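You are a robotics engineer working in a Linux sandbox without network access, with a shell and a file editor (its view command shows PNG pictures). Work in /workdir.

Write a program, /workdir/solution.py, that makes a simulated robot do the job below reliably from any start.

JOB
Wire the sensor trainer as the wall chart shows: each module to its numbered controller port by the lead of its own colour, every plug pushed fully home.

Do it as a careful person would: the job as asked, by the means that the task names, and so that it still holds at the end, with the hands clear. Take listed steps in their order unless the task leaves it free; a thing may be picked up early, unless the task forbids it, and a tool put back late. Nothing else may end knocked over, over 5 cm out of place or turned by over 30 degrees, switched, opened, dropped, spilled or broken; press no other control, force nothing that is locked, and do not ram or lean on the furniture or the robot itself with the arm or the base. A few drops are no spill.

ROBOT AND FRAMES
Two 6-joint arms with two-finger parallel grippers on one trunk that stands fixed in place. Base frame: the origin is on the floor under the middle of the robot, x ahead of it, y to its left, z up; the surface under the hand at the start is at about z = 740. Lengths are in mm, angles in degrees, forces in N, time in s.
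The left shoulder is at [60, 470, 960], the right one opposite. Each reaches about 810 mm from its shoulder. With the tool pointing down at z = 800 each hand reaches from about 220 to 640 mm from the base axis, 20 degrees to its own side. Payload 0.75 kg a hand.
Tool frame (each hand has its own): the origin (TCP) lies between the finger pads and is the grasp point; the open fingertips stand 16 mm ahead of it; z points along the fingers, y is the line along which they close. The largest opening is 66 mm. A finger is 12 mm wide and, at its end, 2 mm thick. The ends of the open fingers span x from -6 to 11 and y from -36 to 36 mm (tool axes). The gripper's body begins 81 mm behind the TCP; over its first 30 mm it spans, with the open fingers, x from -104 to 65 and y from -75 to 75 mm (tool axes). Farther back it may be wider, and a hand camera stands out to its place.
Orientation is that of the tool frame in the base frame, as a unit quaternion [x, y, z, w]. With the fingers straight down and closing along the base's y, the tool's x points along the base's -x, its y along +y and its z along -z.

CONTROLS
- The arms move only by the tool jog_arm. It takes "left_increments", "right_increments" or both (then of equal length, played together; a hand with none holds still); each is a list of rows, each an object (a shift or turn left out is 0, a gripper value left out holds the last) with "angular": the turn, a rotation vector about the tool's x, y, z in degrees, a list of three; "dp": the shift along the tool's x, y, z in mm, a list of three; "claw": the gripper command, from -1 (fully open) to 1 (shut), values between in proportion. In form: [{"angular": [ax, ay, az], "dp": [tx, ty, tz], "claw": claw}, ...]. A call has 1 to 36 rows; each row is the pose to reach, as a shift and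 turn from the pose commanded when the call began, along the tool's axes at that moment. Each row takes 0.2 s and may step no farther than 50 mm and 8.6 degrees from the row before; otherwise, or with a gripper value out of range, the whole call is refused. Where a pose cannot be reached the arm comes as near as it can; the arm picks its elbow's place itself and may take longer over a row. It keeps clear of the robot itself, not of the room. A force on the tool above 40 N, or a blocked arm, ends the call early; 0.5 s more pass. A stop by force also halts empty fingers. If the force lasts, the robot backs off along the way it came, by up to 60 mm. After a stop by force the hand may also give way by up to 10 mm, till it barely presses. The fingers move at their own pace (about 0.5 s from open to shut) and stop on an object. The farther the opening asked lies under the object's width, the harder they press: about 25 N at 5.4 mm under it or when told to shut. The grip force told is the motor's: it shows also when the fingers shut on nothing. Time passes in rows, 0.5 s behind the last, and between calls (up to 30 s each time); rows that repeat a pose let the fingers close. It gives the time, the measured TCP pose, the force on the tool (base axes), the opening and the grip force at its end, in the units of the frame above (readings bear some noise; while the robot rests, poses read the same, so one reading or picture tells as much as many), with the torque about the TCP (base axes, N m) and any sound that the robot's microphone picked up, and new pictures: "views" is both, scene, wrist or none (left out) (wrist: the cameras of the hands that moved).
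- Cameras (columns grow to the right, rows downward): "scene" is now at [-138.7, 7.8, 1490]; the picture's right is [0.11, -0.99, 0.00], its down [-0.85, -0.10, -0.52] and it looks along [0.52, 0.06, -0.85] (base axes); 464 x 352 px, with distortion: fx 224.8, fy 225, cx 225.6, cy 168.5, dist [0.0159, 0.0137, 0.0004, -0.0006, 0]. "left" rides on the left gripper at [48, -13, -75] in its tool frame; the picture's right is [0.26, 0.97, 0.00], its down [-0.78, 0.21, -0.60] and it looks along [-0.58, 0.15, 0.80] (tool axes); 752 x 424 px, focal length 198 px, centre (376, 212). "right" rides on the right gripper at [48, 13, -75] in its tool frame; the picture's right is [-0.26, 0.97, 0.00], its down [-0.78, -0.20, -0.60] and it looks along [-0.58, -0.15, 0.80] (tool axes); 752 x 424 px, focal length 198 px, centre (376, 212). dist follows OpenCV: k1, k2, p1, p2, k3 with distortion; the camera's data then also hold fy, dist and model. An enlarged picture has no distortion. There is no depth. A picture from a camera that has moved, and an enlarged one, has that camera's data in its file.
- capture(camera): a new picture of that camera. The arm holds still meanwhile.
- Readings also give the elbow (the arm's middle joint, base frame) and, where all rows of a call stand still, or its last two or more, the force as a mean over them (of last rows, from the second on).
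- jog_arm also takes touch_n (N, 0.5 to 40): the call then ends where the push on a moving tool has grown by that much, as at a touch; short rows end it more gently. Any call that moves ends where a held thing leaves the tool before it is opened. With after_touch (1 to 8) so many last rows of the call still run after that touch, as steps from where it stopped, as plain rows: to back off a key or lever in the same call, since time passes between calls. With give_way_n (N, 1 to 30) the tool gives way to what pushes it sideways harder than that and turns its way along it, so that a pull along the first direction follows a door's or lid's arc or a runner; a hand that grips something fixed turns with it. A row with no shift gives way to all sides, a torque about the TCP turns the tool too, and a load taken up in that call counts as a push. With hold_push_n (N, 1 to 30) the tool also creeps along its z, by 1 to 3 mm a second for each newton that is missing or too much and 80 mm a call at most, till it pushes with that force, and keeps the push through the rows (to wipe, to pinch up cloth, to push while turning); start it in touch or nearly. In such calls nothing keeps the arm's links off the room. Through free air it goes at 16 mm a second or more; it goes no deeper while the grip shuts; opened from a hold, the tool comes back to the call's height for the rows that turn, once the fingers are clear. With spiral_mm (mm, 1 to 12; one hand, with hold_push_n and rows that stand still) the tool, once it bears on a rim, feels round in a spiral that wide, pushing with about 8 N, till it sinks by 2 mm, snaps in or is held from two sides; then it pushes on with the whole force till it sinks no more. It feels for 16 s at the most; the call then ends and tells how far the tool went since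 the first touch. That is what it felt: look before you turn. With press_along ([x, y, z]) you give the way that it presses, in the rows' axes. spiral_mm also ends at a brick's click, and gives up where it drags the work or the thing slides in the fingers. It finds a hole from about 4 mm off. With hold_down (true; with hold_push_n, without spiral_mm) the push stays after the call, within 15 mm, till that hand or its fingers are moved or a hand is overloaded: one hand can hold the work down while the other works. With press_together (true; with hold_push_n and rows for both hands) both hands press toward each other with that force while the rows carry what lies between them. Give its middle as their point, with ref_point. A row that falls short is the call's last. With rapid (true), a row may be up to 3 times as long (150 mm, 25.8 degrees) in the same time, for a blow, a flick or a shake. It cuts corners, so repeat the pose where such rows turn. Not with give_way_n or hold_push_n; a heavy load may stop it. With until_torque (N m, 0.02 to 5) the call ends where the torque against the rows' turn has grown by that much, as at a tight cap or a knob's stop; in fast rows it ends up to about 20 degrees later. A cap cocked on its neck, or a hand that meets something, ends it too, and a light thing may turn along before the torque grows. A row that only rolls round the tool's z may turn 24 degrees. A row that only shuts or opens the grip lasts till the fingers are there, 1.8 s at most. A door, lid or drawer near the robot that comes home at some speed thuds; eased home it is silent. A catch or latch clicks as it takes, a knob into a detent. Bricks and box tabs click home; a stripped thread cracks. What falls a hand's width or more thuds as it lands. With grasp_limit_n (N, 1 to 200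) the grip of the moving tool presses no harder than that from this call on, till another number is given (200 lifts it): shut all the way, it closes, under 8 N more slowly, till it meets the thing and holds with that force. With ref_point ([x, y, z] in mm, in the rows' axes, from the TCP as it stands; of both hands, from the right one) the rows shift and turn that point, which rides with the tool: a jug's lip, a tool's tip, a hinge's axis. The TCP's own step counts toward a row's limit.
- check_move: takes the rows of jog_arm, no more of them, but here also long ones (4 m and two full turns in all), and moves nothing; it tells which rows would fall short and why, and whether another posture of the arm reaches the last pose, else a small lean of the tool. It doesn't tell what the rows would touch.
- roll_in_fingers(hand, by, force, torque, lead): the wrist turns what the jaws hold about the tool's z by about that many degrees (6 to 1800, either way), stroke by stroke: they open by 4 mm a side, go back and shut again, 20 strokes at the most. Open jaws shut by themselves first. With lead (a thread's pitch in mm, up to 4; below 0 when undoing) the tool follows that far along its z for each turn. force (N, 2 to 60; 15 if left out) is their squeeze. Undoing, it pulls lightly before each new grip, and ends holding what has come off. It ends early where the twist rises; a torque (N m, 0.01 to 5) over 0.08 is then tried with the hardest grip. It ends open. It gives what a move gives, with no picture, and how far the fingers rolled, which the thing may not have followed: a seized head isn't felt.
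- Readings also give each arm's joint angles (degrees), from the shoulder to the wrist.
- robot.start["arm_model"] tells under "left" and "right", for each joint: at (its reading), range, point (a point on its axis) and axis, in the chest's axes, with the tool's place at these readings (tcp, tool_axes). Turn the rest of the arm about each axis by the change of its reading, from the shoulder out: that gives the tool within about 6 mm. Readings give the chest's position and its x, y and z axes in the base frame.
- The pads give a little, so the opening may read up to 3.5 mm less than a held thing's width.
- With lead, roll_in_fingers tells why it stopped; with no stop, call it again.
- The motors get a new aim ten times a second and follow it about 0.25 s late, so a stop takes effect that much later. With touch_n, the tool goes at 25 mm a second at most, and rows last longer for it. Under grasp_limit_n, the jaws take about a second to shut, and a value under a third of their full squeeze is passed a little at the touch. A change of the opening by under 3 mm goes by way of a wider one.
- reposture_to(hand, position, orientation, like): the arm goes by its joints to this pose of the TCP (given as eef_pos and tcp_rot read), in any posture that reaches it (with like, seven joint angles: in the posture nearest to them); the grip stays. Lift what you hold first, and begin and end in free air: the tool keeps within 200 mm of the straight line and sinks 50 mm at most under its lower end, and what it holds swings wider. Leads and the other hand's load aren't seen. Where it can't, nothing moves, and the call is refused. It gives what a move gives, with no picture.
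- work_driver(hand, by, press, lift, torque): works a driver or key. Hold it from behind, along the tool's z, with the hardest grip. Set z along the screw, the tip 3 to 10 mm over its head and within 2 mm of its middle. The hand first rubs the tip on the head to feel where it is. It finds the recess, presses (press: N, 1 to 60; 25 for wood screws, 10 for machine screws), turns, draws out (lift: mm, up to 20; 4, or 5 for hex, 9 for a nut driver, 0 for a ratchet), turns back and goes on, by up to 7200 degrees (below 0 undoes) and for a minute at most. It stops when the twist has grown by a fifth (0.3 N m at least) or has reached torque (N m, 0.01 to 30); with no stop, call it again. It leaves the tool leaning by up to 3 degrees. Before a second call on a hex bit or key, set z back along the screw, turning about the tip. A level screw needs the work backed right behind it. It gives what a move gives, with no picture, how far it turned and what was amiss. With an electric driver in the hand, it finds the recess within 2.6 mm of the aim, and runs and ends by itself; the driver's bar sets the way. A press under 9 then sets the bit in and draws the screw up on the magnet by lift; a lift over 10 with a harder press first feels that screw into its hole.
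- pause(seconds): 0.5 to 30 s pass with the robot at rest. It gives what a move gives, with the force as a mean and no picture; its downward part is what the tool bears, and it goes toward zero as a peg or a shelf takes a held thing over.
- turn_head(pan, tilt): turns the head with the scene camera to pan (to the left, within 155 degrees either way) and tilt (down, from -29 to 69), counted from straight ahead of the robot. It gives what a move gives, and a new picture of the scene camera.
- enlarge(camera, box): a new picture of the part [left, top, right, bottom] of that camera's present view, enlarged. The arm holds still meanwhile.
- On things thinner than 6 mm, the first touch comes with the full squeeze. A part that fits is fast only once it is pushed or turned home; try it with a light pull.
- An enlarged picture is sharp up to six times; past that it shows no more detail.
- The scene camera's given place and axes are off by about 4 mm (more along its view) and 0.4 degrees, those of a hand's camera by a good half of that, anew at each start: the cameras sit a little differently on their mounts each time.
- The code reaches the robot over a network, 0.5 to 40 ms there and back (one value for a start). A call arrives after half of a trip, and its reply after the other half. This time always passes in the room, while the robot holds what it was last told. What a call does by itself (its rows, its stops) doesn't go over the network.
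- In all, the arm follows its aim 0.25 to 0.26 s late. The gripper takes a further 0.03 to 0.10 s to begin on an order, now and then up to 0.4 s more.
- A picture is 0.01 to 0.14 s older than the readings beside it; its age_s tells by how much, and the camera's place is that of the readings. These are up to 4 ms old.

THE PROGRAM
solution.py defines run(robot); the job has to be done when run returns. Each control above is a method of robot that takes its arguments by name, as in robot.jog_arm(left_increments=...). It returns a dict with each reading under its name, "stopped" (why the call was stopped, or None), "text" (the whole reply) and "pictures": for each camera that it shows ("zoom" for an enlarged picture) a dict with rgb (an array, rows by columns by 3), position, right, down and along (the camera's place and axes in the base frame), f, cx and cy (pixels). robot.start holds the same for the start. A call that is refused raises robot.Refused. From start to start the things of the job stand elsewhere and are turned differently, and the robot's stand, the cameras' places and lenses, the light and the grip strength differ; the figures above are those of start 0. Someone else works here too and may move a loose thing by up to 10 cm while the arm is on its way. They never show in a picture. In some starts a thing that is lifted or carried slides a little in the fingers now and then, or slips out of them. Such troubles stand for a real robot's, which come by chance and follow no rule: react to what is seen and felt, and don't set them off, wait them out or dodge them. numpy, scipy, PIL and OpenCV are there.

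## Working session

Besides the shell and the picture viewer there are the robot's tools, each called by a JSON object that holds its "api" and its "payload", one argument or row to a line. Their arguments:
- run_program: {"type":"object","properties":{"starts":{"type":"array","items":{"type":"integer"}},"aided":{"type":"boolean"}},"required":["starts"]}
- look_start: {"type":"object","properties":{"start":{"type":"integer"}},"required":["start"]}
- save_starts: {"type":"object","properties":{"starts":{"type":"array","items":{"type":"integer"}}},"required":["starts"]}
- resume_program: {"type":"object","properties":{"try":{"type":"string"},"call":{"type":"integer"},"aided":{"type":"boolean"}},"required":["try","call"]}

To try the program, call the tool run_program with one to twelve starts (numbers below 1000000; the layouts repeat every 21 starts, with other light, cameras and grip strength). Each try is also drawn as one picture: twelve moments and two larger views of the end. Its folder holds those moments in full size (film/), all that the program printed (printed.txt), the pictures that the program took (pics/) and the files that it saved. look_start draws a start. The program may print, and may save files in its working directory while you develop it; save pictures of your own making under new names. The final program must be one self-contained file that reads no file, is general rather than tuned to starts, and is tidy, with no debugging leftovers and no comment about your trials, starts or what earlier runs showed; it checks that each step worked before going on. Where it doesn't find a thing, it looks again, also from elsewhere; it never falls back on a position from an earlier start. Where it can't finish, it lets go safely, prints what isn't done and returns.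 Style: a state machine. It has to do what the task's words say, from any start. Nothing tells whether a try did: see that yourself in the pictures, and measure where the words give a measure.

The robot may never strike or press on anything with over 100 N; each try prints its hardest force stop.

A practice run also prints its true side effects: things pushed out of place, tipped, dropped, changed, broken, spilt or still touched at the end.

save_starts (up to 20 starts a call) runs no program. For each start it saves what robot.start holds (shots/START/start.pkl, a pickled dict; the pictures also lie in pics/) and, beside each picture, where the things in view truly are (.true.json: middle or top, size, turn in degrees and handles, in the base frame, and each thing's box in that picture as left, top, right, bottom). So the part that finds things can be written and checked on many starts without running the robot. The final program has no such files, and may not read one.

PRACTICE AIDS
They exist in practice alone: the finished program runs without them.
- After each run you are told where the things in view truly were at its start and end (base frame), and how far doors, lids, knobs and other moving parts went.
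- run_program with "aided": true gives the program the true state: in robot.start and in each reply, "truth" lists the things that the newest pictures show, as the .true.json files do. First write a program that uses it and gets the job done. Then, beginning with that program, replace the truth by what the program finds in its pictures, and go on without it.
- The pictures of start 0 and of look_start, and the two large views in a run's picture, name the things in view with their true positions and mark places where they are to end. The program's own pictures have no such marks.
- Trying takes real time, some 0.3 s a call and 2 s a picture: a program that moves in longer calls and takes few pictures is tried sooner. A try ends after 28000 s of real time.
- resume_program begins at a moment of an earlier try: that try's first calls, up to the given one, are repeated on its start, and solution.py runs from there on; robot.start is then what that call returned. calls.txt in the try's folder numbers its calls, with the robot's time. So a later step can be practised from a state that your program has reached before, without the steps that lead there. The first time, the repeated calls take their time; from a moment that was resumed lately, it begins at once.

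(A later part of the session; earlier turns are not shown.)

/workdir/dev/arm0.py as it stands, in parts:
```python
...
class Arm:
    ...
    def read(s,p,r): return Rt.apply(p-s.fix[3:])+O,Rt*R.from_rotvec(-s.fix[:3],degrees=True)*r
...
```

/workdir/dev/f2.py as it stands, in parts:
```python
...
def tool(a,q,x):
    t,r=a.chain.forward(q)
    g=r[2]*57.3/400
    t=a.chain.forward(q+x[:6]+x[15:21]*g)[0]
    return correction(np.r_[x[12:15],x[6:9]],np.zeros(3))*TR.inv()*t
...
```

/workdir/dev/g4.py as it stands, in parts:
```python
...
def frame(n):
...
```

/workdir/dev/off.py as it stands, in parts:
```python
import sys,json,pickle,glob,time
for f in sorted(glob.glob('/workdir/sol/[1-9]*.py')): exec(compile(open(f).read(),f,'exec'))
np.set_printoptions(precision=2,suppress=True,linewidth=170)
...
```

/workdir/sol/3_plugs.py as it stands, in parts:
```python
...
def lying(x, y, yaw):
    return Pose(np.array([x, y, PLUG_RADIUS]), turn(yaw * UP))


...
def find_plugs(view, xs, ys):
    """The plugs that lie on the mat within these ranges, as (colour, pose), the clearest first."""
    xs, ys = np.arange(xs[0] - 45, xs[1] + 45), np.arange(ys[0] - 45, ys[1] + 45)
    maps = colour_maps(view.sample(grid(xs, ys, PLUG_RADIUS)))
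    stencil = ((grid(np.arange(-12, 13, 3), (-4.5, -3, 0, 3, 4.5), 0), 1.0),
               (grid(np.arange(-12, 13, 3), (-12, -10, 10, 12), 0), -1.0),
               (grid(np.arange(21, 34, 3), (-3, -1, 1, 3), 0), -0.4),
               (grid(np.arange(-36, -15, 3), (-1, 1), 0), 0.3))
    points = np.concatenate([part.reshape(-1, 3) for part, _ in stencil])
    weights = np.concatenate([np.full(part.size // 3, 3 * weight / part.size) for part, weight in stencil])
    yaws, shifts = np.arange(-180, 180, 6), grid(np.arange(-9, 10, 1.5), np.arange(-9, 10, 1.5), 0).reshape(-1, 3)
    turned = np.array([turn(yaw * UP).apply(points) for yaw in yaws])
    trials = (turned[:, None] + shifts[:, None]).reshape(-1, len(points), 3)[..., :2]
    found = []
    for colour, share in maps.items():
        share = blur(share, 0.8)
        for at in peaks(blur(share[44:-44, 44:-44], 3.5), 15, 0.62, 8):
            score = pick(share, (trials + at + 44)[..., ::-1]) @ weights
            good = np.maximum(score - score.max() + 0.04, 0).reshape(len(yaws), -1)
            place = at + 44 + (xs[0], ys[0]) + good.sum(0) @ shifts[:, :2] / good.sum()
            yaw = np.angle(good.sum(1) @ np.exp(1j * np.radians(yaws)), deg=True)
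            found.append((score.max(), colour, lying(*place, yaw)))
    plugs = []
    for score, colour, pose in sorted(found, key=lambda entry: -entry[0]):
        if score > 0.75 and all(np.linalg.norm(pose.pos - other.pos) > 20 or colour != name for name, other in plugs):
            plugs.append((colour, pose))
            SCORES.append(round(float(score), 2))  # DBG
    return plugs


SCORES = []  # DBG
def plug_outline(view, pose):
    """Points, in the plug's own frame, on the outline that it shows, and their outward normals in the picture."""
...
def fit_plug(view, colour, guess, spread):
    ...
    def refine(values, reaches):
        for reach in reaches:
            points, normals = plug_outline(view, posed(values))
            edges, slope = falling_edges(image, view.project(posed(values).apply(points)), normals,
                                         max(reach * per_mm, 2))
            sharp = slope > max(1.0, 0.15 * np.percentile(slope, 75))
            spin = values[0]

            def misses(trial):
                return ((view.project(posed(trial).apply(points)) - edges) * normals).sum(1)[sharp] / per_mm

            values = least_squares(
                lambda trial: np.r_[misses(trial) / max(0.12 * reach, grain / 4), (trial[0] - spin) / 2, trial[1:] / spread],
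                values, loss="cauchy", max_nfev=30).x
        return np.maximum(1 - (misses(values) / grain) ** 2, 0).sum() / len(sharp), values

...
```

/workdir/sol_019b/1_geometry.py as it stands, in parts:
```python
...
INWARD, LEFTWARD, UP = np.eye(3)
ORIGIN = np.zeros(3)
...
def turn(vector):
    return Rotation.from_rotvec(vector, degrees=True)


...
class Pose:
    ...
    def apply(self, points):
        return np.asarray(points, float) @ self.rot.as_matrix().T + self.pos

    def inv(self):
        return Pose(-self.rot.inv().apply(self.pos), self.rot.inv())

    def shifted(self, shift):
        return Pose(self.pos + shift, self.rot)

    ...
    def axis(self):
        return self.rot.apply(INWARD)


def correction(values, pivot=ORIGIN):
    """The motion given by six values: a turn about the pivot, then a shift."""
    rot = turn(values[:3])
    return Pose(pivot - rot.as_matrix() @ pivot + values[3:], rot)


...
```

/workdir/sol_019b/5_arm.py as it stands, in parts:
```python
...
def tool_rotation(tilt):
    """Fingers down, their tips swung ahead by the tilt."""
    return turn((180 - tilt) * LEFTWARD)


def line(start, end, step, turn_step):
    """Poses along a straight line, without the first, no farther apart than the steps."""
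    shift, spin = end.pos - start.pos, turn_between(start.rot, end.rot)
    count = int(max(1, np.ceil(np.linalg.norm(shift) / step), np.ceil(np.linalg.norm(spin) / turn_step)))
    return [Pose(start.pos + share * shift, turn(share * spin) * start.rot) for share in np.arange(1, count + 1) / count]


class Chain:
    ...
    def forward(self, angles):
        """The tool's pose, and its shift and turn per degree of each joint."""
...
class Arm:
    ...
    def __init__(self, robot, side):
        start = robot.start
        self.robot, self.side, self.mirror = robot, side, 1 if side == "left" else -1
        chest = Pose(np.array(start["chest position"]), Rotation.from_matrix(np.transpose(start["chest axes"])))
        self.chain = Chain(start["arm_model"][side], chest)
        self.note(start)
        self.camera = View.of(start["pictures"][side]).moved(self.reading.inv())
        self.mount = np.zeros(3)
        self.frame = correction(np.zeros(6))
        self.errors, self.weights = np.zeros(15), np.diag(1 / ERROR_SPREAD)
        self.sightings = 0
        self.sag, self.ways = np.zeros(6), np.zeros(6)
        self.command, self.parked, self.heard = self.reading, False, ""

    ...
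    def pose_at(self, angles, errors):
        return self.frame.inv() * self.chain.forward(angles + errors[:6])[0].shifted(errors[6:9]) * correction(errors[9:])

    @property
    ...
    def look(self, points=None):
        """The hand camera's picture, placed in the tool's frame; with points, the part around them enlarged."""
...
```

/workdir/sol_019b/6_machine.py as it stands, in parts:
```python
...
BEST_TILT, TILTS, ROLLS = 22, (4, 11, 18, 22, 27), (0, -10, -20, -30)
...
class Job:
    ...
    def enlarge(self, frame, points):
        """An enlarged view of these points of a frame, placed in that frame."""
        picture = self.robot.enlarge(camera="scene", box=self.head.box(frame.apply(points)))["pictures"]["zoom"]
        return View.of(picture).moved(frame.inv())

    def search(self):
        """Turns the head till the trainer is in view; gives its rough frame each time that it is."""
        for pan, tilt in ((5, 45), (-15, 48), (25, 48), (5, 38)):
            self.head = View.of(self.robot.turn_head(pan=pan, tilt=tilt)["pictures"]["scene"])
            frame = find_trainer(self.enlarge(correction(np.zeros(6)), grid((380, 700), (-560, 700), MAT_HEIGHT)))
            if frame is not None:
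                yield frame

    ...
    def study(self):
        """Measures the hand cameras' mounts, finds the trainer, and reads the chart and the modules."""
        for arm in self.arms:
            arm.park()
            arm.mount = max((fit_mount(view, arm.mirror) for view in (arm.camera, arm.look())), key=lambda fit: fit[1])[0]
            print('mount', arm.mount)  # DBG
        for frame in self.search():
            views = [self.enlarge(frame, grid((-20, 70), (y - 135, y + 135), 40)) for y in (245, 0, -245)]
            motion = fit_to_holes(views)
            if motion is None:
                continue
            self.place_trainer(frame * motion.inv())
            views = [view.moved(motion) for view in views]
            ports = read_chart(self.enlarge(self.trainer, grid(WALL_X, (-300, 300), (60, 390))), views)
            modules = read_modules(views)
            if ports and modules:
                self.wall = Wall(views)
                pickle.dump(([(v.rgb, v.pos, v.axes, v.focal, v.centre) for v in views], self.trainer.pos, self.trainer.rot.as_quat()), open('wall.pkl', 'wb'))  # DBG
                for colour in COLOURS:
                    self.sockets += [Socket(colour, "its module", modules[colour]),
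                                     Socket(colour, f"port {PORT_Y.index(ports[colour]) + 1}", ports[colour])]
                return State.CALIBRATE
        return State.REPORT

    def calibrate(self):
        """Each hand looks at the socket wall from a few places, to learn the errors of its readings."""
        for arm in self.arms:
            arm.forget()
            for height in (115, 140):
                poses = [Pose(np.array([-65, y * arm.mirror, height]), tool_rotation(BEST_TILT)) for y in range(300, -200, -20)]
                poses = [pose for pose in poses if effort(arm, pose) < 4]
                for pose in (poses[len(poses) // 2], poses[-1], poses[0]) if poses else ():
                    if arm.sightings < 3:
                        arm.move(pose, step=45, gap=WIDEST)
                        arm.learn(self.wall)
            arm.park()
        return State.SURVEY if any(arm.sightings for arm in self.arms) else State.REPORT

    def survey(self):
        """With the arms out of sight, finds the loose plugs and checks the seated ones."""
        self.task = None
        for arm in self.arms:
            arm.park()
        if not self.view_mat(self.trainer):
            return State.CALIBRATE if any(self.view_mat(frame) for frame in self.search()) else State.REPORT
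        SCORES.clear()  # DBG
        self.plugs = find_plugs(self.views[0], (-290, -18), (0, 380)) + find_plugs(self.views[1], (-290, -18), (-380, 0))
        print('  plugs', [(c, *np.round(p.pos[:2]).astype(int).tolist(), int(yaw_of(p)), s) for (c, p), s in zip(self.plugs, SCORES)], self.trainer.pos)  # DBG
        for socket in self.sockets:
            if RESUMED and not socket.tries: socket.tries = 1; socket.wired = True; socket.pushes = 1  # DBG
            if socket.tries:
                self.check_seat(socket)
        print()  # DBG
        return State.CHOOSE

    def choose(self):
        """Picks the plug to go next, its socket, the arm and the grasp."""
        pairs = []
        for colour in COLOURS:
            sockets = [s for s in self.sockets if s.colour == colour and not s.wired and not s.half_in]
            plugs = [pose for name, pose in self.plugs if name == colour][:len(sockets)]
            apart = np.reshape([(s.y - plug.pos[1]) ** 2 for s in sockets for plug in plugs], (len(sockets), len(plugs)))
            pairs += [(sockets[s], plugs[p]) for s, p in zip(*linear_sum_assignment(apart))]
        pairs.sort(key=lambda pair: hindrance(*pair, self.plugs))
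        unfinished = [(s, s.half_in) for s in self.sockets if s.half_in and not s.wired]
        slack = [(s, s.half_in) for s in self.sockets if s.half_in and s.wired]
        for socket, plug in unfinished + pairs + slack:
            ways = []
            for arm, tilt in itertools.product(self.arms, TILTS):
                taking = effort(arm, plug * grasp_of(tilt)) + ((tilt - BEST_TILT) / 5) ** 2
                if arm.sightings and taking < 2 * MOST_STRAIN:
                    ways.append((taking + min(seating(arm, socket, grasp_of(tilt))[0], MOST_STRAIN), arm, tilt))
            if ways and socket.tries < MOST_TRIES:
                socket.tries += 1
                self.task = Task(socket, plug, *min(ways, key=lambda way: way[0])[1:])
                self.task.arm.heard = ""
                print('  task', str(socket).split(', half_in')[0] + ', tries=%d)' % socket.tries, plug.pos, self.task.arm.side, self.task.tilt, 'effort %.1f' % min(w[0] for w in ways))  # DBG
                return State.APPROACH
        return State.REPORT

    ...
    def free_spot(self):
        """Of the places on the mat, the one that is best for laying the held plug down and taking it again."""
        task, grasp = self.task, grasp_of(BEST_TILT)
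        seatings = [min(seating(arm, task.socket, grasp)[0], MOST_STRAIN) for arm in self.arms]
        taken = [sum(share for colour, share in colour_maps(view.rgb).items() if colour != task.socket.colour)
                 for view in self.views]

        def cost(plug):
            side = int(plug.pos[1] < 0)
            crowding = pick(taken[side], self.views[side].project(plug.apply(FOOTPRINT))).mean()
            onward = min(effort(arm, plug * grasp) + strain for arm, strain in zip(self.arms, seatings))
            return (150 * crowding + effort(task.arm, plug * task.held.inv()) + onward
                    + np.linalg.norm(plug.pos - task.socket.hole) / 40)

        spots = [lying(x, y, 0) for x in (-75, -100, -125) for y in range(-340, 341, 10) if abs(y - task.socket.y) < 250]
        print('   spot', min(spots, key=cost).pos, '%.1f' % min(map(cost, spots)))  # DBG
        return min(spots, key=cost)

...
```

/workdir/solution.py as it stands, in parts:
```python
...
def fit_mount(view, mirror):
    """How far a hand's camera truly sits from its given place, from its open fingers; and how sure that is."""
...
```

```bash
cd /workdir; for n in 383 518 587 953 976 992 1004 1151; do sed -n "${n}p" solution.py; done
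python3 - <<'E'
def sub(f, a, b):
    f='/workdir/sol/'+f
    s=open(f).read(); assert a in s, (f,a); open(f,'w').write(s.replace(a,b))
sub('3_plugs.py','''            values = least_squares(
                lambda trial: np.r_[misses(trial) / max(0.12 * reach, grain / 4), (trial[0] - spin) / 2, trial[1:] / spread],
                values, loss="cauchy", max_nfev=30).x
''','''            values = least_squares(
                lambda trial: np.r_[misses(trial) / noise, (trial[0] - spin) / 2, trial[1:] / spread],
                values, loss="cauchy", max_nfev=30).x
''')
sub('3_plugs.py','''            spin = values[0]
''','''            spin, noise = values[0], max(0.12 * reach, grain / 4)
''')
sub('5_arm.py','''    return [Pose(start.pos + share * shift, turn(share * spin) * start.rot) for share in np.arange(1, count + 1) / count]
''','''    shares = np.arange(1, count + 1) / count
    return [Pose(start.pos + share * shift, turn(share * spin) * start.rot) for share in shares]
''')
sub('5_arm.py','''        return self.frame.inv() * self.chain.forward(angles + errors[:6])[0].shifted(errors[6:9]) * correction(errors[9:])
''','''        tool = self.chain.forward(angles + errors[:6])[0]
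        return self.frame.inv() * tool.shifted(errors[6:9]) * correction(errors[9:])
''')
sub('5_arm.py','self.frame = correction(np.zeros(6))','self.frame = BASE')
sub('6_machine.py','self.enlarge(correction(np.zeros(6)), grid','self.enlarge(BASE, grid')
sub('1_geometry.py','''        return self.rot.apply(INWARD)

''','''        return self.rot.apply(INWARD)


BASE = Pose(ORIGIN, Rotation.identity())

''')
sub('6_machine.py','''            arm.mount = max((fit_mount(view, arm.mirror) for view in (arm.camera, arm.look())), key=lambda fit: fit[1])[0]
''','''            fits = [fit_mount(view, arm.mirror) for view in (arm.camera, arm.look())]
            arm.mount = max(fits, key=lambda fit: fit[1])[0]
''')
sub('6_machine.py','''                poses = [Pose(np.array([-65, y * arm.mirror, height]), tool_rotation(BEST_TILT)) for y in range(300, -200, -20)]
''','''                poses = [Pose(np.array([-65, y * arm.mirror, height]), tool_rotation(BEST_TILT))
                         for y in range(300, -200, -20)]
''')
sub('6_machine.py','''        self.plugs = find_plugs(self.views[0], (-290, -18), (0, 380)) + find_plugs(self.views[1], (-290, -18), (-380, 0))
''','''        self.plugs = [plug for view, ys in zip(self.views, ((0, 380), (-380, 0)))
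                      for plug in find_plugs(view, (-290, -18), ys)]
''')
sub('6_machine.py','''            apart = np.reshape([(s.y - plug.pos[1]) ** 2 for s in sockets for plug in plugs], (len(sockets), len(plugs)))
''','''            apart = np.subtract.outer([s.y for s in sockets], [plug.pos[1] for plug in plugs]) ** 2
''')
sub('6_machine.py','''        spots = [lying(x, y, 0) for x in (-75, -100, -125) for y in range(-340, 341, 10) if abs(y - task.socket.y) < 250]
''','''        spots = [lying(x, y, 0) for x in (-75, -100, -125) for y in range(-340, 341, 10)
                 if abs(y - task.socket.y) < 250]
''')
sub('3_plugs.py','''    return plugs


SCORES = []  # DBG
def plug_outline''','''    return plugs


def plug_outline''')
open('/workdir/sol/debug.py','a').write('SCORES = []\n')
E
python3 -c "
import numpy as np
from scipy.optimize import linear_sum_assignment as l
for a,b in (([],[]),([1],[]),([],[1.]),([1,2],[3.])): print(l(np.subtract.outer(a,b)**2))"
./build.sh final; awk 'length>120{print FILENAME": "FNR": "length}' solution.py; ./build.sh
```

```text
                lambda trial: np.r_[misses(trial) / max(0.12 * reach, grain / 4), (trial[0] - spin) / 2, trial[1:] / spread],
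    return [Pose(start.pos + share * shift, turn(share * spin) * start.rot) for share in np.arange(1, count + 1) / count]
        return self.frame.inv() * self.chain.forward(angles + errors[:6])[0].shifted(errors[6:9]) * correction(errors[9:])
            arm.mount = max((fit_mount(view, arm.mirror) for view in (arm.camera, arm.look())), key=lambda fit: fit[1])[0]
                poses = [Pose(np.array([-65, y * arm.mirror, height]), tool_rotation(BEST_TILT)) for y in range(300, -200, -20)]
        self.plugs = find_plugs(self.views[0], (-290, -18), (0, 380)) + find_plugs(self.views[1], (-290, -18), (-380, 0))
            apart = np.reshape([(s.y - plug.pos[1]) ** 2 for s in sockets for plug in plugs], (len(sockets), len(plugs)))
        spots = [lying(x, y, 0) for x in (-75, -100, -125) for y in range(-340, 341, 10) if abs(y - task.socket.y) < 250]
(array([], dtype=int64), array([], dtype=int64))
(array([], dtype=int64), array([], dtype=int64))
(array([], dtype=int64), array([], dtype=int64))
(array([1]), array([0]))
1188 solution.py
1256 solution.py
```

{"api": "run_program", "payload": {
  "starts": [115,113,116,117]
}}

```text
start 115: the program ran to its end; ended at 458 s after 397 calls; force stops 0; side effects: none; picture: runs/020_start115/film.png
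truly, at the start (base frame, mm): red patch lead middle [315.0, 303.0, 754.0]; red plug middle [436.0, 329.0, 758.0], turned -90.0 degrees; red plug middle [436.0, 277.0, 758.0], turned -90.0 degrees; yellow patch lead middle [315.0, 421.0, 754.0]; yellow plug middle [436.0, 447.0, 758.0], turned -90.0 degrees; yellow plug middle [436.0, 395.0, 758.0], turned -90.0 degrees; blue patch lead middle [315.0, 185.0, 754.0]; blue plug middle [436.0, 211.0, 758.0], turned -90.0 degrees; blue plug middle [436.0, 159.0, 758.0], turned -90.0 degrees; green patch lead middle [314.0, 67.0, 754.0]; green plug middle [436.0, 93.0, 758.0], turned -90.0 degrees; green plug middle [436.0, 41.0, 758.0], turned -90.0 degrees; white patch lead middle [314.0, -169.0, 754.0]; white plug middle [436.0, -143.0, 758.0], turned -90.0 degrees; white plug middle [436.0, -195.0, 758.0], turned -90.0 degrees; orange patch lead middle [314.0, -51.0, 754.0]
truly, at the end (base frame, mm): red patch lead middle [398.0, 310.0, 766.0]; red plug middle [497.0, 446.0, 780.0], turned -90.0 degrees; red plug middle [497.0, 180.0, 780.0], turned -90.0 degrees; yellow patch lead middle [389.0, 259.0, 767.0]; yellow plug middle [497.0, 371.0, 780.0], turned -90.0 degrees; yellow plug middle [497.0, 144.0, 780.0], turned -91.0 degrees; blue patch lead middle [385.0, 200.0, 763.0]; blue plug middle [497.0, 296.0, 780.0], turned -90.0 degrees; blue plug middle [497.0, 108.0, 780.0], turned -90.0 degrees; green patch lead middle [396.0, 89.0, 765.0]; green plug middle [497.0, 216.0, 780.0], turned -90.0 degrees; green plug middle [497.0, -44.0, 780.0], turned -91.0 degrees; white patch lead middle [381.0, -42.0, 766.0]; white plug middle [497.0, 36.0, 780.0], turned -89.0 degrees; white plug middle [497.0, -119.0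, 780.0], turned -90.0 degrees; orange patch lead middle [397.0, -60.0, 767.0]
2 tip [15.83 -0.52  1.86]
376 RELEASE 432.6 orange its module
   379 move right [ -71.45 -320.38  148.52] err [ 0.53 -1.38  3.11] [0.   0.11 0.13] F [ 5.7  5.3 -1.7] gap 17.6
379 SURVEY 436.5 orange its module
   locate 15 13 13 [ 0.07 -0.   -0.11 -0.4   0.17  0.27]
   locate 16 14 14 [-0.   -0.   -0.18 -1.36  0.05  0.11]
  plugs [] [507.07 129.55 751.97]
  seat 320 True 13.7 0.67;  seat 54 True 13.7 0.69;  seat -320 True 14.1 0.68;  seat -54 True 13.3 0.74;  seat 245 True 13.6 0.59;  seat 18 True 13.8 0.74;  seat -170 True 13.9 0.72;  seat 90 True 13.9 0.69;  seat 170 True 13.9 0.65;  seat -18 True 13.7 0.64;  seat -245 True 13.8 0.86;  seat -90 True 15.2 0.75;
382 CHOOSE 438.2
  task Socket(colour='orange', name='port 5', y=-54, wired=np.True_, tries=2) [-13.68 -53.97  28.  ] left 22 effort 0.0
382 APPROACH 438.2 orange port 5
   383 move left [-29.65 -56.02  87.62] err [-0.63 -1.92  1.12] [ 0.07  0.44 -0.48] F [ 1.2 -2.5  2.2] gap 17.6
   locate 16 16 16 [-0.01  0.03 -0.11 -0.53 -0.38 -0.07]
   learn left cost 5 16 0 slop [ 0.01  0.03  0.06  0.29 -0.24  0.  ] jump [-0.21 -0.12  0.07] [-0.95 -0.64  0.06  3.1  -1.92  2.19 -9.59  5.57 -3.92  0.36  0.26 -0.05 -1.06  0.71 -1.48]
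   plug 0.86 [-14.02 -53.82  30.13] [ 1.    0.01 -0.02] moved [-0.33  0.15  2.13]
385 GRASP 443.9 orange port 5
   386 settle left [-17.65 -54.23  40.87] err [ 0.42 -0.36  0.02] [ 0.    0.17 -0.1 ] F [-7.7  7.4  1.3] gap 17.6 [ 0.06 -0.16  0.36 -0.27 -0.24  0.37]
   plug 0.82 [-13.83 -54.14  29.37] [1.   0.01 0.  ] moved [ 0.19 -0.32 -0.77]
   heel off [-0.4   0.03 -2.69]
   held 0.69 [-0.86  0.89 12.94] tilt 19.0 yaw -0.4 tip [-26.38   0.69  21.74]
390 PUSH 448.5 orange port 5
   391 press left [-17.14 -56.01  40.68] err [ 1.15 -1.48  0.67] [ 0.2  -0.5  -0.45] F [-16.2   0.9   2.4] gap 10.6
   push 12 tip [15.26 -1.26  1.78]
391 RELEASE 451.6 orange port 5
   394 move left [-65.96 -56.49 146.69] err [ 3.06 -0.29  1.93] [-0.35  0.28 -0.35] F [ 6.9 -8.4 -2.3] gap 17.6
394 SURVEY 455.7 orange port 5
   locate 15 13 13 [ 0.06 -0.    0.04 -0.16  0.02  0.26]
   locate 15 14 14 [-0.   -0.   -0.03 -0.05 -0.02  0.1 ]
  plugs [] [507.18 129.56 751.97]
  seat 320 True 13.7 0.66;  seat 54 True 13.9 0.70;  seat -320 True 14.1 0.74;  seat -54 True 14.0 0.74;  seat 245 True 13.5 0.67;  seat 18 True 13.7 0.72;  seat -170 True 13.7 0.71;  seat 90 True 14.0 0.73;  seat 170 True 13.9 0.63;  seat -18 True 13.6 0.72;  seat -245 True 13.8 0.83;  seat -90 True 15.3 0.75;
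397 CHOOSE 457.6
397 REPORT 457.6

start 113: the program ran to its end; ended at 453 s after 390 calls; force stops 0; side effects: none; picture: runs/020_start113/film.png
truly, at the start (base frame, mm): red patch lead middle [347.0, 357.0, 754.0]; red plug middle [468.0, 386.0, 758.0], turned -89.0 degrees; red plug middle [469.0, 334.0, 758.0], turned -89.0 degrees; yellow patch lead middle [344.0, 475.0, 754.0]; yellow plug middle [465.0, 503.0, 758.0], turned -89.0 degrees; yellow plug middle [466.0, 451.0, 758.0], turned -89.0 degrees; blue patch lead middle [350.0, 239.0, 754.0]; blue plug middle [471.0, 268.0, 758.0], turned -89.0 degrees; blue plug middle [472.0, 215.0, 758.0], turned -89.0 degrees; green patch lead middle [352.0, 121.0, 754.0]; green plug middle [473.0, 150.0, 758.0], turned -89.0 degrees; green plug middle [474.0, 98.0, 758.0], turned -89.0 degrees; white patch lead middle [358.0, -115.0, 754.0]; white plug middle [478.0, -86.0, 758.0], turned -89.0 degrees; white plug middle [480.0, -138.0, 758.0], turned -89.0 degrees; orange patch lead middle [355.0, 3.0, 754.0]
truly, at the end (base frame, mm): red patch lead middle [428.0, 366.0, 767.0]; red plug middle [530.0, 238.0, 780.0], turned -89.0 degrees; yellow patch lead middle [421.0, 315.0, 767.0]; yellow plug middle [531.0, 202.0, 780.0], turned -89.0 degrees; blue patch lead middle [417.0, 255.0, 763.0]; blue plug middle [532.0, 166.0, 780.0], turned -89.0 degrees; green patch lead middle [431.0, 146.0, 765.0]; green plug middle [535.0, 14.0, 780.0], turned -90.0 degrees; white patch lead middle [419.0, 12.0, 765.0]; white plug middle [534.0, 94.0, 780.0], turned -89.0 degrees; white plug middle [537.0, -61.0, 780.0], turned -89.0 degrees; orange patch lead middle [436.0, -4.0,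 768.0]; orange plug middle [533.0, 130.0, 780.0], turned -88.0 degrees; orange plug middle [539.0, -136.0, 780.0], turned -88.0 degrees
28.5 orange its module
   372 move right [ -71.97 -316.13  145.53] err [-1.42  2.02  0.06] [ 0.15 -0.04  0.15] F [ 6.1  6.7 -2.5] gap 17.7
372 SURVEY 432.5 orange its module
   locate 15 13 13 [ 0.04 -0.    0.02 -0.04  0.03  0.05]
   locate 16 14 14 [-0.01 -0.   -0.03 -0.03 -0.07  0.02]
  plugs [] [538.28 173.5  754.07]
  seat 320 True 14.0 0.67;  seat 54 True 13.9 0.67;  seat -320 True 13.3 0.68;  seat -54 True 13.8 0.73;  seat 245 True 13.7 0.59;  seat 18 True 13.7 0.69;  seat -170 True 13.8 0.67;  seat 90 True 14.0 0.71;  seat 170 True 13.9 0.63;  seat -18 True 13.9 0.74;  seat -245 True 13.9 0.88;  seat -90 True 15.3 0.77;
375 CHOOSE 434.1
  task Socket(colour='orange', name='its module', y=-320, wired=np.True_, tries=3) [ -13.72 -320.28   28.  ] right 22 effort 0.0
375 APPROACH 434.1 orange its module
   376 move right [ -29.93 -321.34   85.2 ] err [ 0.17 -1.18 -1.03] [-0.25  0.23  0.08] F [1.6 0.6 2.4] gap 17.7
   locate 6 6 6 [-0.06  0.15  0.11 -1.2  -2.01 -1.16]
   learn right cost 10 6 0 slop [ 0.04  0.04 -0.07  0.41 -0.36  0.27] jump [-1.02 -1.49 -0.82] [ 0.02  0.07  0.68 -2.09 -2.12 -4.69 -7.79 -3.49  6.13  0.3  -0.73 -0.1   3.45  0.98  0.1 ]
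   plug 0.82 [ -14.19 -319.24   30.62] [ 1.    0.   -0.05] moved [-0.47  1.04  2.62]
378 GRASP 439.5 orange its module
   379 settle right [ -17.35 -318.88   42.24] err [0.48 0.38 0.78] [0.07 0.04 0.11] F [-7.9 -4.9  2. ] gap 17.7 [ 0.04 -0.02  0.21 -0.19 -0.13  0.28]
   plug 0.84 [ -13.98 -319.67   28.85] [1.   0.01 0.02] moved [ 0.21 -0.43 -1.78]
   heel off [ 0.01  0.79 -0.34]
   held 0.53 [ 1.04 -0.83 13.87] tilt 18.9 yaw 0.2 tip [-24.51  -0.76  22.6 ]
383 PUSH 444.1 orange its module
   384 press right [ -15.56 -318.95   42.24] err [0.96 0.12 0.06] [-0.21 -0.34  0.74] F [-19.3  -3.6   0. ] gap 10.7
   push 12 tip [15.05  0.77  0.99]
384 RELEASE 446.8 orange its module
   387 move right [ -67.   -318.71  144.26] err [ 0.18 -0.05 -0.58] [ 0.06 -0.03  0.14] F [ 7.3  6.3 -1.4] gap 17.7
387 SURVEY 450.5 orange its module
   locate 15 13 13 [ 0.05 -0.   -0.01 -0.12  0.06  0.06]
   locate 16 14 14 [-0.01 -0.   -0.06 -0.28 -0.04  0.  ]
  plugs [] [538.49 173.49 754.07]
  seat 320 True 13.9 0.68;  seat 54 True 13.8 0.70;  seat -320 True 14.2 0.67;  seat -54 True 13.8 0.76;  seat 245 True 14.2 0.60;  seat 18 True 13.5 0.71;  seat -170 True 13.8 0.69;  seat 90 True 14.0 0.75;  seat 170 True 13.7 0.58;  seat -18 True 13.8 0.74;  seat -245 True 13.9 0.89;  seat -90 True 15.2 0.72;
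390 CHOOSE 452.3
390 REPORT 452.3

start 116: the program ran to its end; ended at 398 s after 349 calls; force stops 0; side effects: none; picture: runs/020_start116/film.png
truly, at the start (base frame, mm): red patch lead middle [313.0, 233.0, 754.0]; red plug middle [434.0, 260.0, 758.0], turned -89.0 degrees; red plug middle [435.0, 208.0, 758.0], turned -90.0 degrees; yellow patch lead middle [312.0, 351.0, 754.0]; yellow plug middle [433.0, 378.0, 758.0], turned -89.0 degrees; yellow plug middle [434.0, 326.0, 758.0], turned -90.0 degrees; blue patch lead middle [314.0, 115.0, 754.0]; blue plug middle [435.0, 142.0, 758.0], turned -89.0 degrees; blue plug middle [436.0, 90.0, 758.0], turned -90.0 degrees; green patch lead middle [315.0, -3.0, 754.0]; green plug middle [436.0, 24.0, 758.0], turned -89.0 degrees; green plug middle [437.0, -28.0, 758.0], turned -90.0 degrees; white patch lead middle [317.0, -239.0, 754.0]; white plug middle [438.0, -212.0, 758.0], turned -89.0 degrees; white plug middle [439.0, -264.0, 758.0], turned -90.0 degrees; orange patch lead middle [316.0, -121.0, 754.0]
truly, at the end (base frame, mm): red patch lead middle [394.0, 241.0, 766.0]; red plug middle [492.0, 378.0, 780.0], turned -89.0 degrees; red plug middle [494.0, 112.0, 780.0], turned -90.0 degrees; yellow patch lead middle [386.0, 189.0, 767.0]; yellow plug middle [493.0, 303.0, 780.0], turned -90.0 degrees; yellow plug middle [495.0, 76.0, 780.0], turned -90.0 degrees; blue patch lead middle [382.0, 130.0, 763.0]; blue plug middle [493.0, 228.0, 780.0], turned -89.0 degrees; blue plug middle [495.0, 40.0, 780.0], turned -90.0 degrees; green patch lead middle [394.0, 20.0, 766.0]; green plug middle [494.0, 148.0, 780.0], turned -89.0 degrees; green plug middle [497.0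, -112.0, 780.0], turned -89.0 degrees; white patch lead middle [381.0, -114.0, 765.0]; white plug middle [496.0, -33.0, 780.0], turned -89.0 degrees; white plug middle [497.0, -187.0, 780.0], turned -89.0 degrees; orange patch lead middle [397.0, -129.0, 768.0]
2]
328 RELEASE 374.9 orange its module
   331 move right [ -70.52 -320.65  143.36] err [ 0.19  0.02 -1.04] [-0.13  0.18  0.19] F [ 5.9  2.9 -2.9] gap 18.3
331 SURVEY 379.3 orange its module
   locate 15 13 13 [-0.   -0.   -0.15 -0.23  0.12  0.33]
   locate 15 13 13 [ 0.01 -0.   -0.18 -0.78  0.03 -0.13]
  plugs [] [507.25  55.06 751.2 ]
  seat 320 True 13.5 0.66;  seat 54 True 13.5 0.66;  seat -320 True 13.9 0.69;  seat -54 True 13.8 0.73;  seat 245 True 13.1 0.62;  seat 18 True 13.9 0.67;  seat -170 True 14.0 0.64;  seat 90 True 13.3 0.63;  seat 170 True 13.9 0.65;  seat -18 True 13.4 0.66;  seat -245 True 14.0 0.88;  seat -90 True 15.4 0.82;
334 CHOOSE 381.0
  task Socket(colour='yellow', name='its module', y=245, wired=np.True_, tries=2) [-13.9  245.07  28.01] left 22 effort 0.0
334 APPROACH 381.0 yellow its module
   335 move left [-30.54 245.76  86.82] err [-0.66  1.03  0.49] [ 0.23  0.16 -0.1 ] F [ 0.9 -0.6  2.6] gap 17.7
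   locate 8 7 7 [-0.07 -0.02  0.   -0.28  0.16  0.64]
   learn left cost 3 7 0 slop [ 0.05 -0.01 -0.02 -0.01  0.11 -0.5 ] jump [-0.08  0.03  0.11] [ 0.04 -0.46  0.39  1.71 -2.42 -1.99 -4.14  3.04  0.11  0.07 -0.27  0.04 -1.08 -0.34  0.46]
   plug 0.86 [-12.76 244.96  27.02] [ 1.   -0.    0.02] moved [ 1.14 -0.12 -0.99]
337 GRASP 385.7 yellow its module
   338 settle left [-17.21 245.27  38.17] err [0.22 0.3  0.63] [ 0.21 -0.07  0.03] F [-4.5  2.3  2.4] gap 17.7 [-0.05  0.05  0.05  0.4  -0.22 -0.34]
   plug 0.84 [-13.13 244.81  27.54] [ 1.   -0.    0.02] moved [-0.37 -0.15  0.52]
   heel off [ 0.25  0.37 -3.78]
   held 0.64 [-0.62  0.76 11.56] tilt 21.2 yaw -0.3 tip [-25.78   0.61  21.34]
342 PUSH 390.5 yellow its module
   343 press left [-16.24 244.15  38.51] err [ 1.9  -0.15  0.92] [ 0.26 -0.3  -0.68] F [-17.2   1.3   0.1] gap 10.5
   push 12 tip [15.96 -0.74  1.35]
343 RELEASE 392.4 yellow its module
   346 move left [-70.24 245.59 141.25] err [-0.41  0.6   0.27] [ 0.15 -0.07 -0.08] F [ 6.1 -2.8 -2.1] gap 17.7
346 SURVEY 396.4 yellow its module
   locate 15 13 13 [-0.   -0.   -0.06 -0.06  0.02  0.33]
   locate 15 13 13 [ 0.01 -0.   -0.09 -0.02 -0.03 -0.13]
  plugs [] [507.29  55.06 751.2 ]
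  seat 320 True 13.7 0.70;  seat 54 True 13.7 0.68;  seat -320 True 13.9 0.65;  seat -54 True 13.5 0.69;  seat 245 True 14.2 0.66;  seat 18 True 13.9 0.69;  seat -170 True 13.8 0.63;  seat 90 True 13.4 0.65;  seat 170 True 13.9 0.62;  seat -18 True 13.5 0.66;  seat -245 True 14.0 0.80;  seat -90 True 15.2 0.83;
349 CHOOSE 398.1
349 REPORT 398.1

start 117: the program ran to its end; ended at 420 s after 373 calls; force stops 0; side effects: none; picture: runs/020_start117/film.png
truly, at the start (base frame, mm): red patch lead middle [295.0, 181.0, 754.0]; red plug middle [416.0, 208.0, 758.0], turned -89.0 degrees; red plug middle [416.0, 156.0, 758.0], turned -90.0 degrees; yellow patch lead middle [293.0, 299.0, 754.0]; yellow plug middle [415.0, 326.0, 758.0], turned -89.0 degrees; yellow plug middle [415.0, 274.0, 758.0], turned -90.0 degrees; blue patch lead middle [296.0, 63.0, 754.0]; blue plug middle [417.0, 90.0, 758.0], turned -89.0 degrees; blue plug middle [417.0, 38.0, 758.0], turned -90.0 degrees; green patch lead middle [297.0, -55.0, 754.0]; green plug middle [418.0, -28.0, 758.0], turned -89.0 degrees; green plug middle [418.0, -80.0, 758.0], turned -90.0 degrees; white patch lead middle [299.0, -291.0, 754.0]; white plug middle [420.0, -264.0, 758.0], turned -89.0 degrees; white plug middle [420.0, -316.0, 758.0], turned -90.0 degrees; orange patch lead middle [298.0, -173.0, 754.0]
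truly, at the end (base frame, mm): red patch lead middle [380.0, 190.0, 766.0]; red plug middle [479.0, 326.0, 780.0], turned -90.0 degrees; red plug middle [479.0, 60.0, 780.0], turned -90.0 degrees; yellow patch lead middle [372.0, 139.0, 767.0]; yellow plug middle [479.0, 251.0, 780.0], turned -90.0 degrees; yellow plug middle [480.0, 24.0, 780.0], turned -90.0 degrees; blue patch lead middle [367.0, 80.0, 763.0]; blue plug middle [479.0, 176.0, 780.0], turned -90.0 degrees; blue plug middle [480.0, -12.0, 780.0], turned -90.0 degrees; green patch lead middle [379.0, -32.0, 766.0]; green plug middle [479.0, 96.0, 780.0], turned -90.0 degrees; green plug middle [480.0, -164.0, 780.0], turned -90.0 degrees; white patch lead middle [364.0, -164.0, 766.0]; white plug middle [480.0, -84.0, 780.0], turned -89.0 degrees; white plug middle [481.0, -239.0, 780.0], turned -90.0 degrees; orange patch lead middle [380.0, -180.0, 768.0]
tle right [ -71.28 -201.35   19.1 ] err [-0.41 -0.73  2.86] [-0.19 -0.02  0.25] F [-2.8 -0.4  9.5] gap 17.1 [-0.03  0.45 -0.21  0.07 -0.28  0.3 ]
   plug 0.85 [ -67.72 -203.22    5.63] [ 0.74 -0.67  0.  ] moved [-0.11  0.38  0.  ]
   heel off [ 0.72 -1.22 -0.07]
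355 CARRY 401.0 orange its module
   356 move right [ -71.97 -201.14   46.1 ] err [-0.5   0.01 -1.1 ] [-0.26  0.2  -0.15] F [ 0.4  0.2 -5. ] gap 10.7
   held 0.71 [ 1.35 -0.76 13.85] tilt 21.5 yaw -0.4 tip [-23.76  -0.93  23.76]
   seating 0.0 0
   358 settle right [ -44.07 -319.55   41.4 ] err [ 0.76 -0.33  0.02] [-0.09  0.2   0.13] F [-4.3 -2.2  1.1] gap 10.7 [ 0.13 -0.1   0.28 -0.63 -0.28  0.89]
   locate 5 4 4 [ 0.14  0.06  0.01 -0.19  0.84 -0.38]
   learn right cost 3 4 0 slop [-0.06  0.02  0.    0.18  0.43  0.14] jump [-0.09  0.24 -0.01] [ 0.08 -0.42 -0.41  0.35 -0.51  5.3   2.04  5.92 -3.77 -0.15  0.18  0.1   1.   -0.49 -0.29]
359 AIM 405.6 orange its module
   held 0.58 [ 1.45 -0.74 13.62] tilt 22.0 yaw -0.6 tip [-23.59  -1.05  23.72]
   hole [0.   0.18 0.21] tip [-13.58  -0.3   -0.17]
360 ENTER 405.6 orange its module
   361 settle right [ -37.52 -318.25   45.78] err [ 0.43 -0.03 -0.37] [ 0.   -0.11 -0.21] F [-4.3 -1.3  1.8] gap 10.7 [-0.03 -0.1   0.03  0.45  0.07 -0.65]
   creep -7 [ 0.28 -0.12  0.47] across 0.56
   creep -4.5 [-0.    0.    0.11] across 0.09
   creep -2 [0.01 0.23 0.06] across 0.23
   mouth [-0.09  0.44  0.49] across 0.55 [-5.7 -2.5  2.3]
   366 press right [ -27.03 -319.26   41.48] err [ 2.23 -0.22  0.28] [-0.26 -0.24  0.43] F [-7.8  0.5 -2. ] gap 10.7
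   entered [ 3.8  -0.01  0.24]
366 PUSH 412.5 orange its module
   heard snap stopped None 10.7 27.3 
   367 press right [ -15.59 -318.97   42.02] err [1.23 0.29 0.54] [-0.03 -0.15  0.12] F [-17.9  -1.9  -0.1] gap 10.7
   push 12 tip [15.27  0.33  0.86]
367 RELEASE 414.2 orange its module
   370 move right [ -69.78 -319.01  145.47] err [-0.86 -0.81  0.68] [ 0.12 -0.19 -0.17] F [ 5.1  2.6 -2.4] gap 17.7
370 SURVEY 418.1 orange its module
   locate 14 12 12 [ 0.02 -0.   -0.05 -0.17  0.19  0.22]
   locate 15 13 13 [-0.05 -0.   -0.14 -0.5  -0.17  0.07]
  plugs [] [496.38  12.02 753.31]
  seat 320 True 13.8 0.68;  seat 54 True 13.9 0.72;  seat -320 True 14.1 0.69;  seat -54 True 13.8 0.67;  seat 245 True 13.9 0.57;  seat 18 True 14.1 0.73;  seat -170 True 13.7 0.64;  seat 90 True 13.8 0.71;  seat 170 True 13.4 0.64;  seat -18 True 13.6 0.77;  seat -245 True 14.1 0.79;  seat -90 True 15.2 0.78;
373 CHOOSE 419.9
373 REPORT 419.9
```

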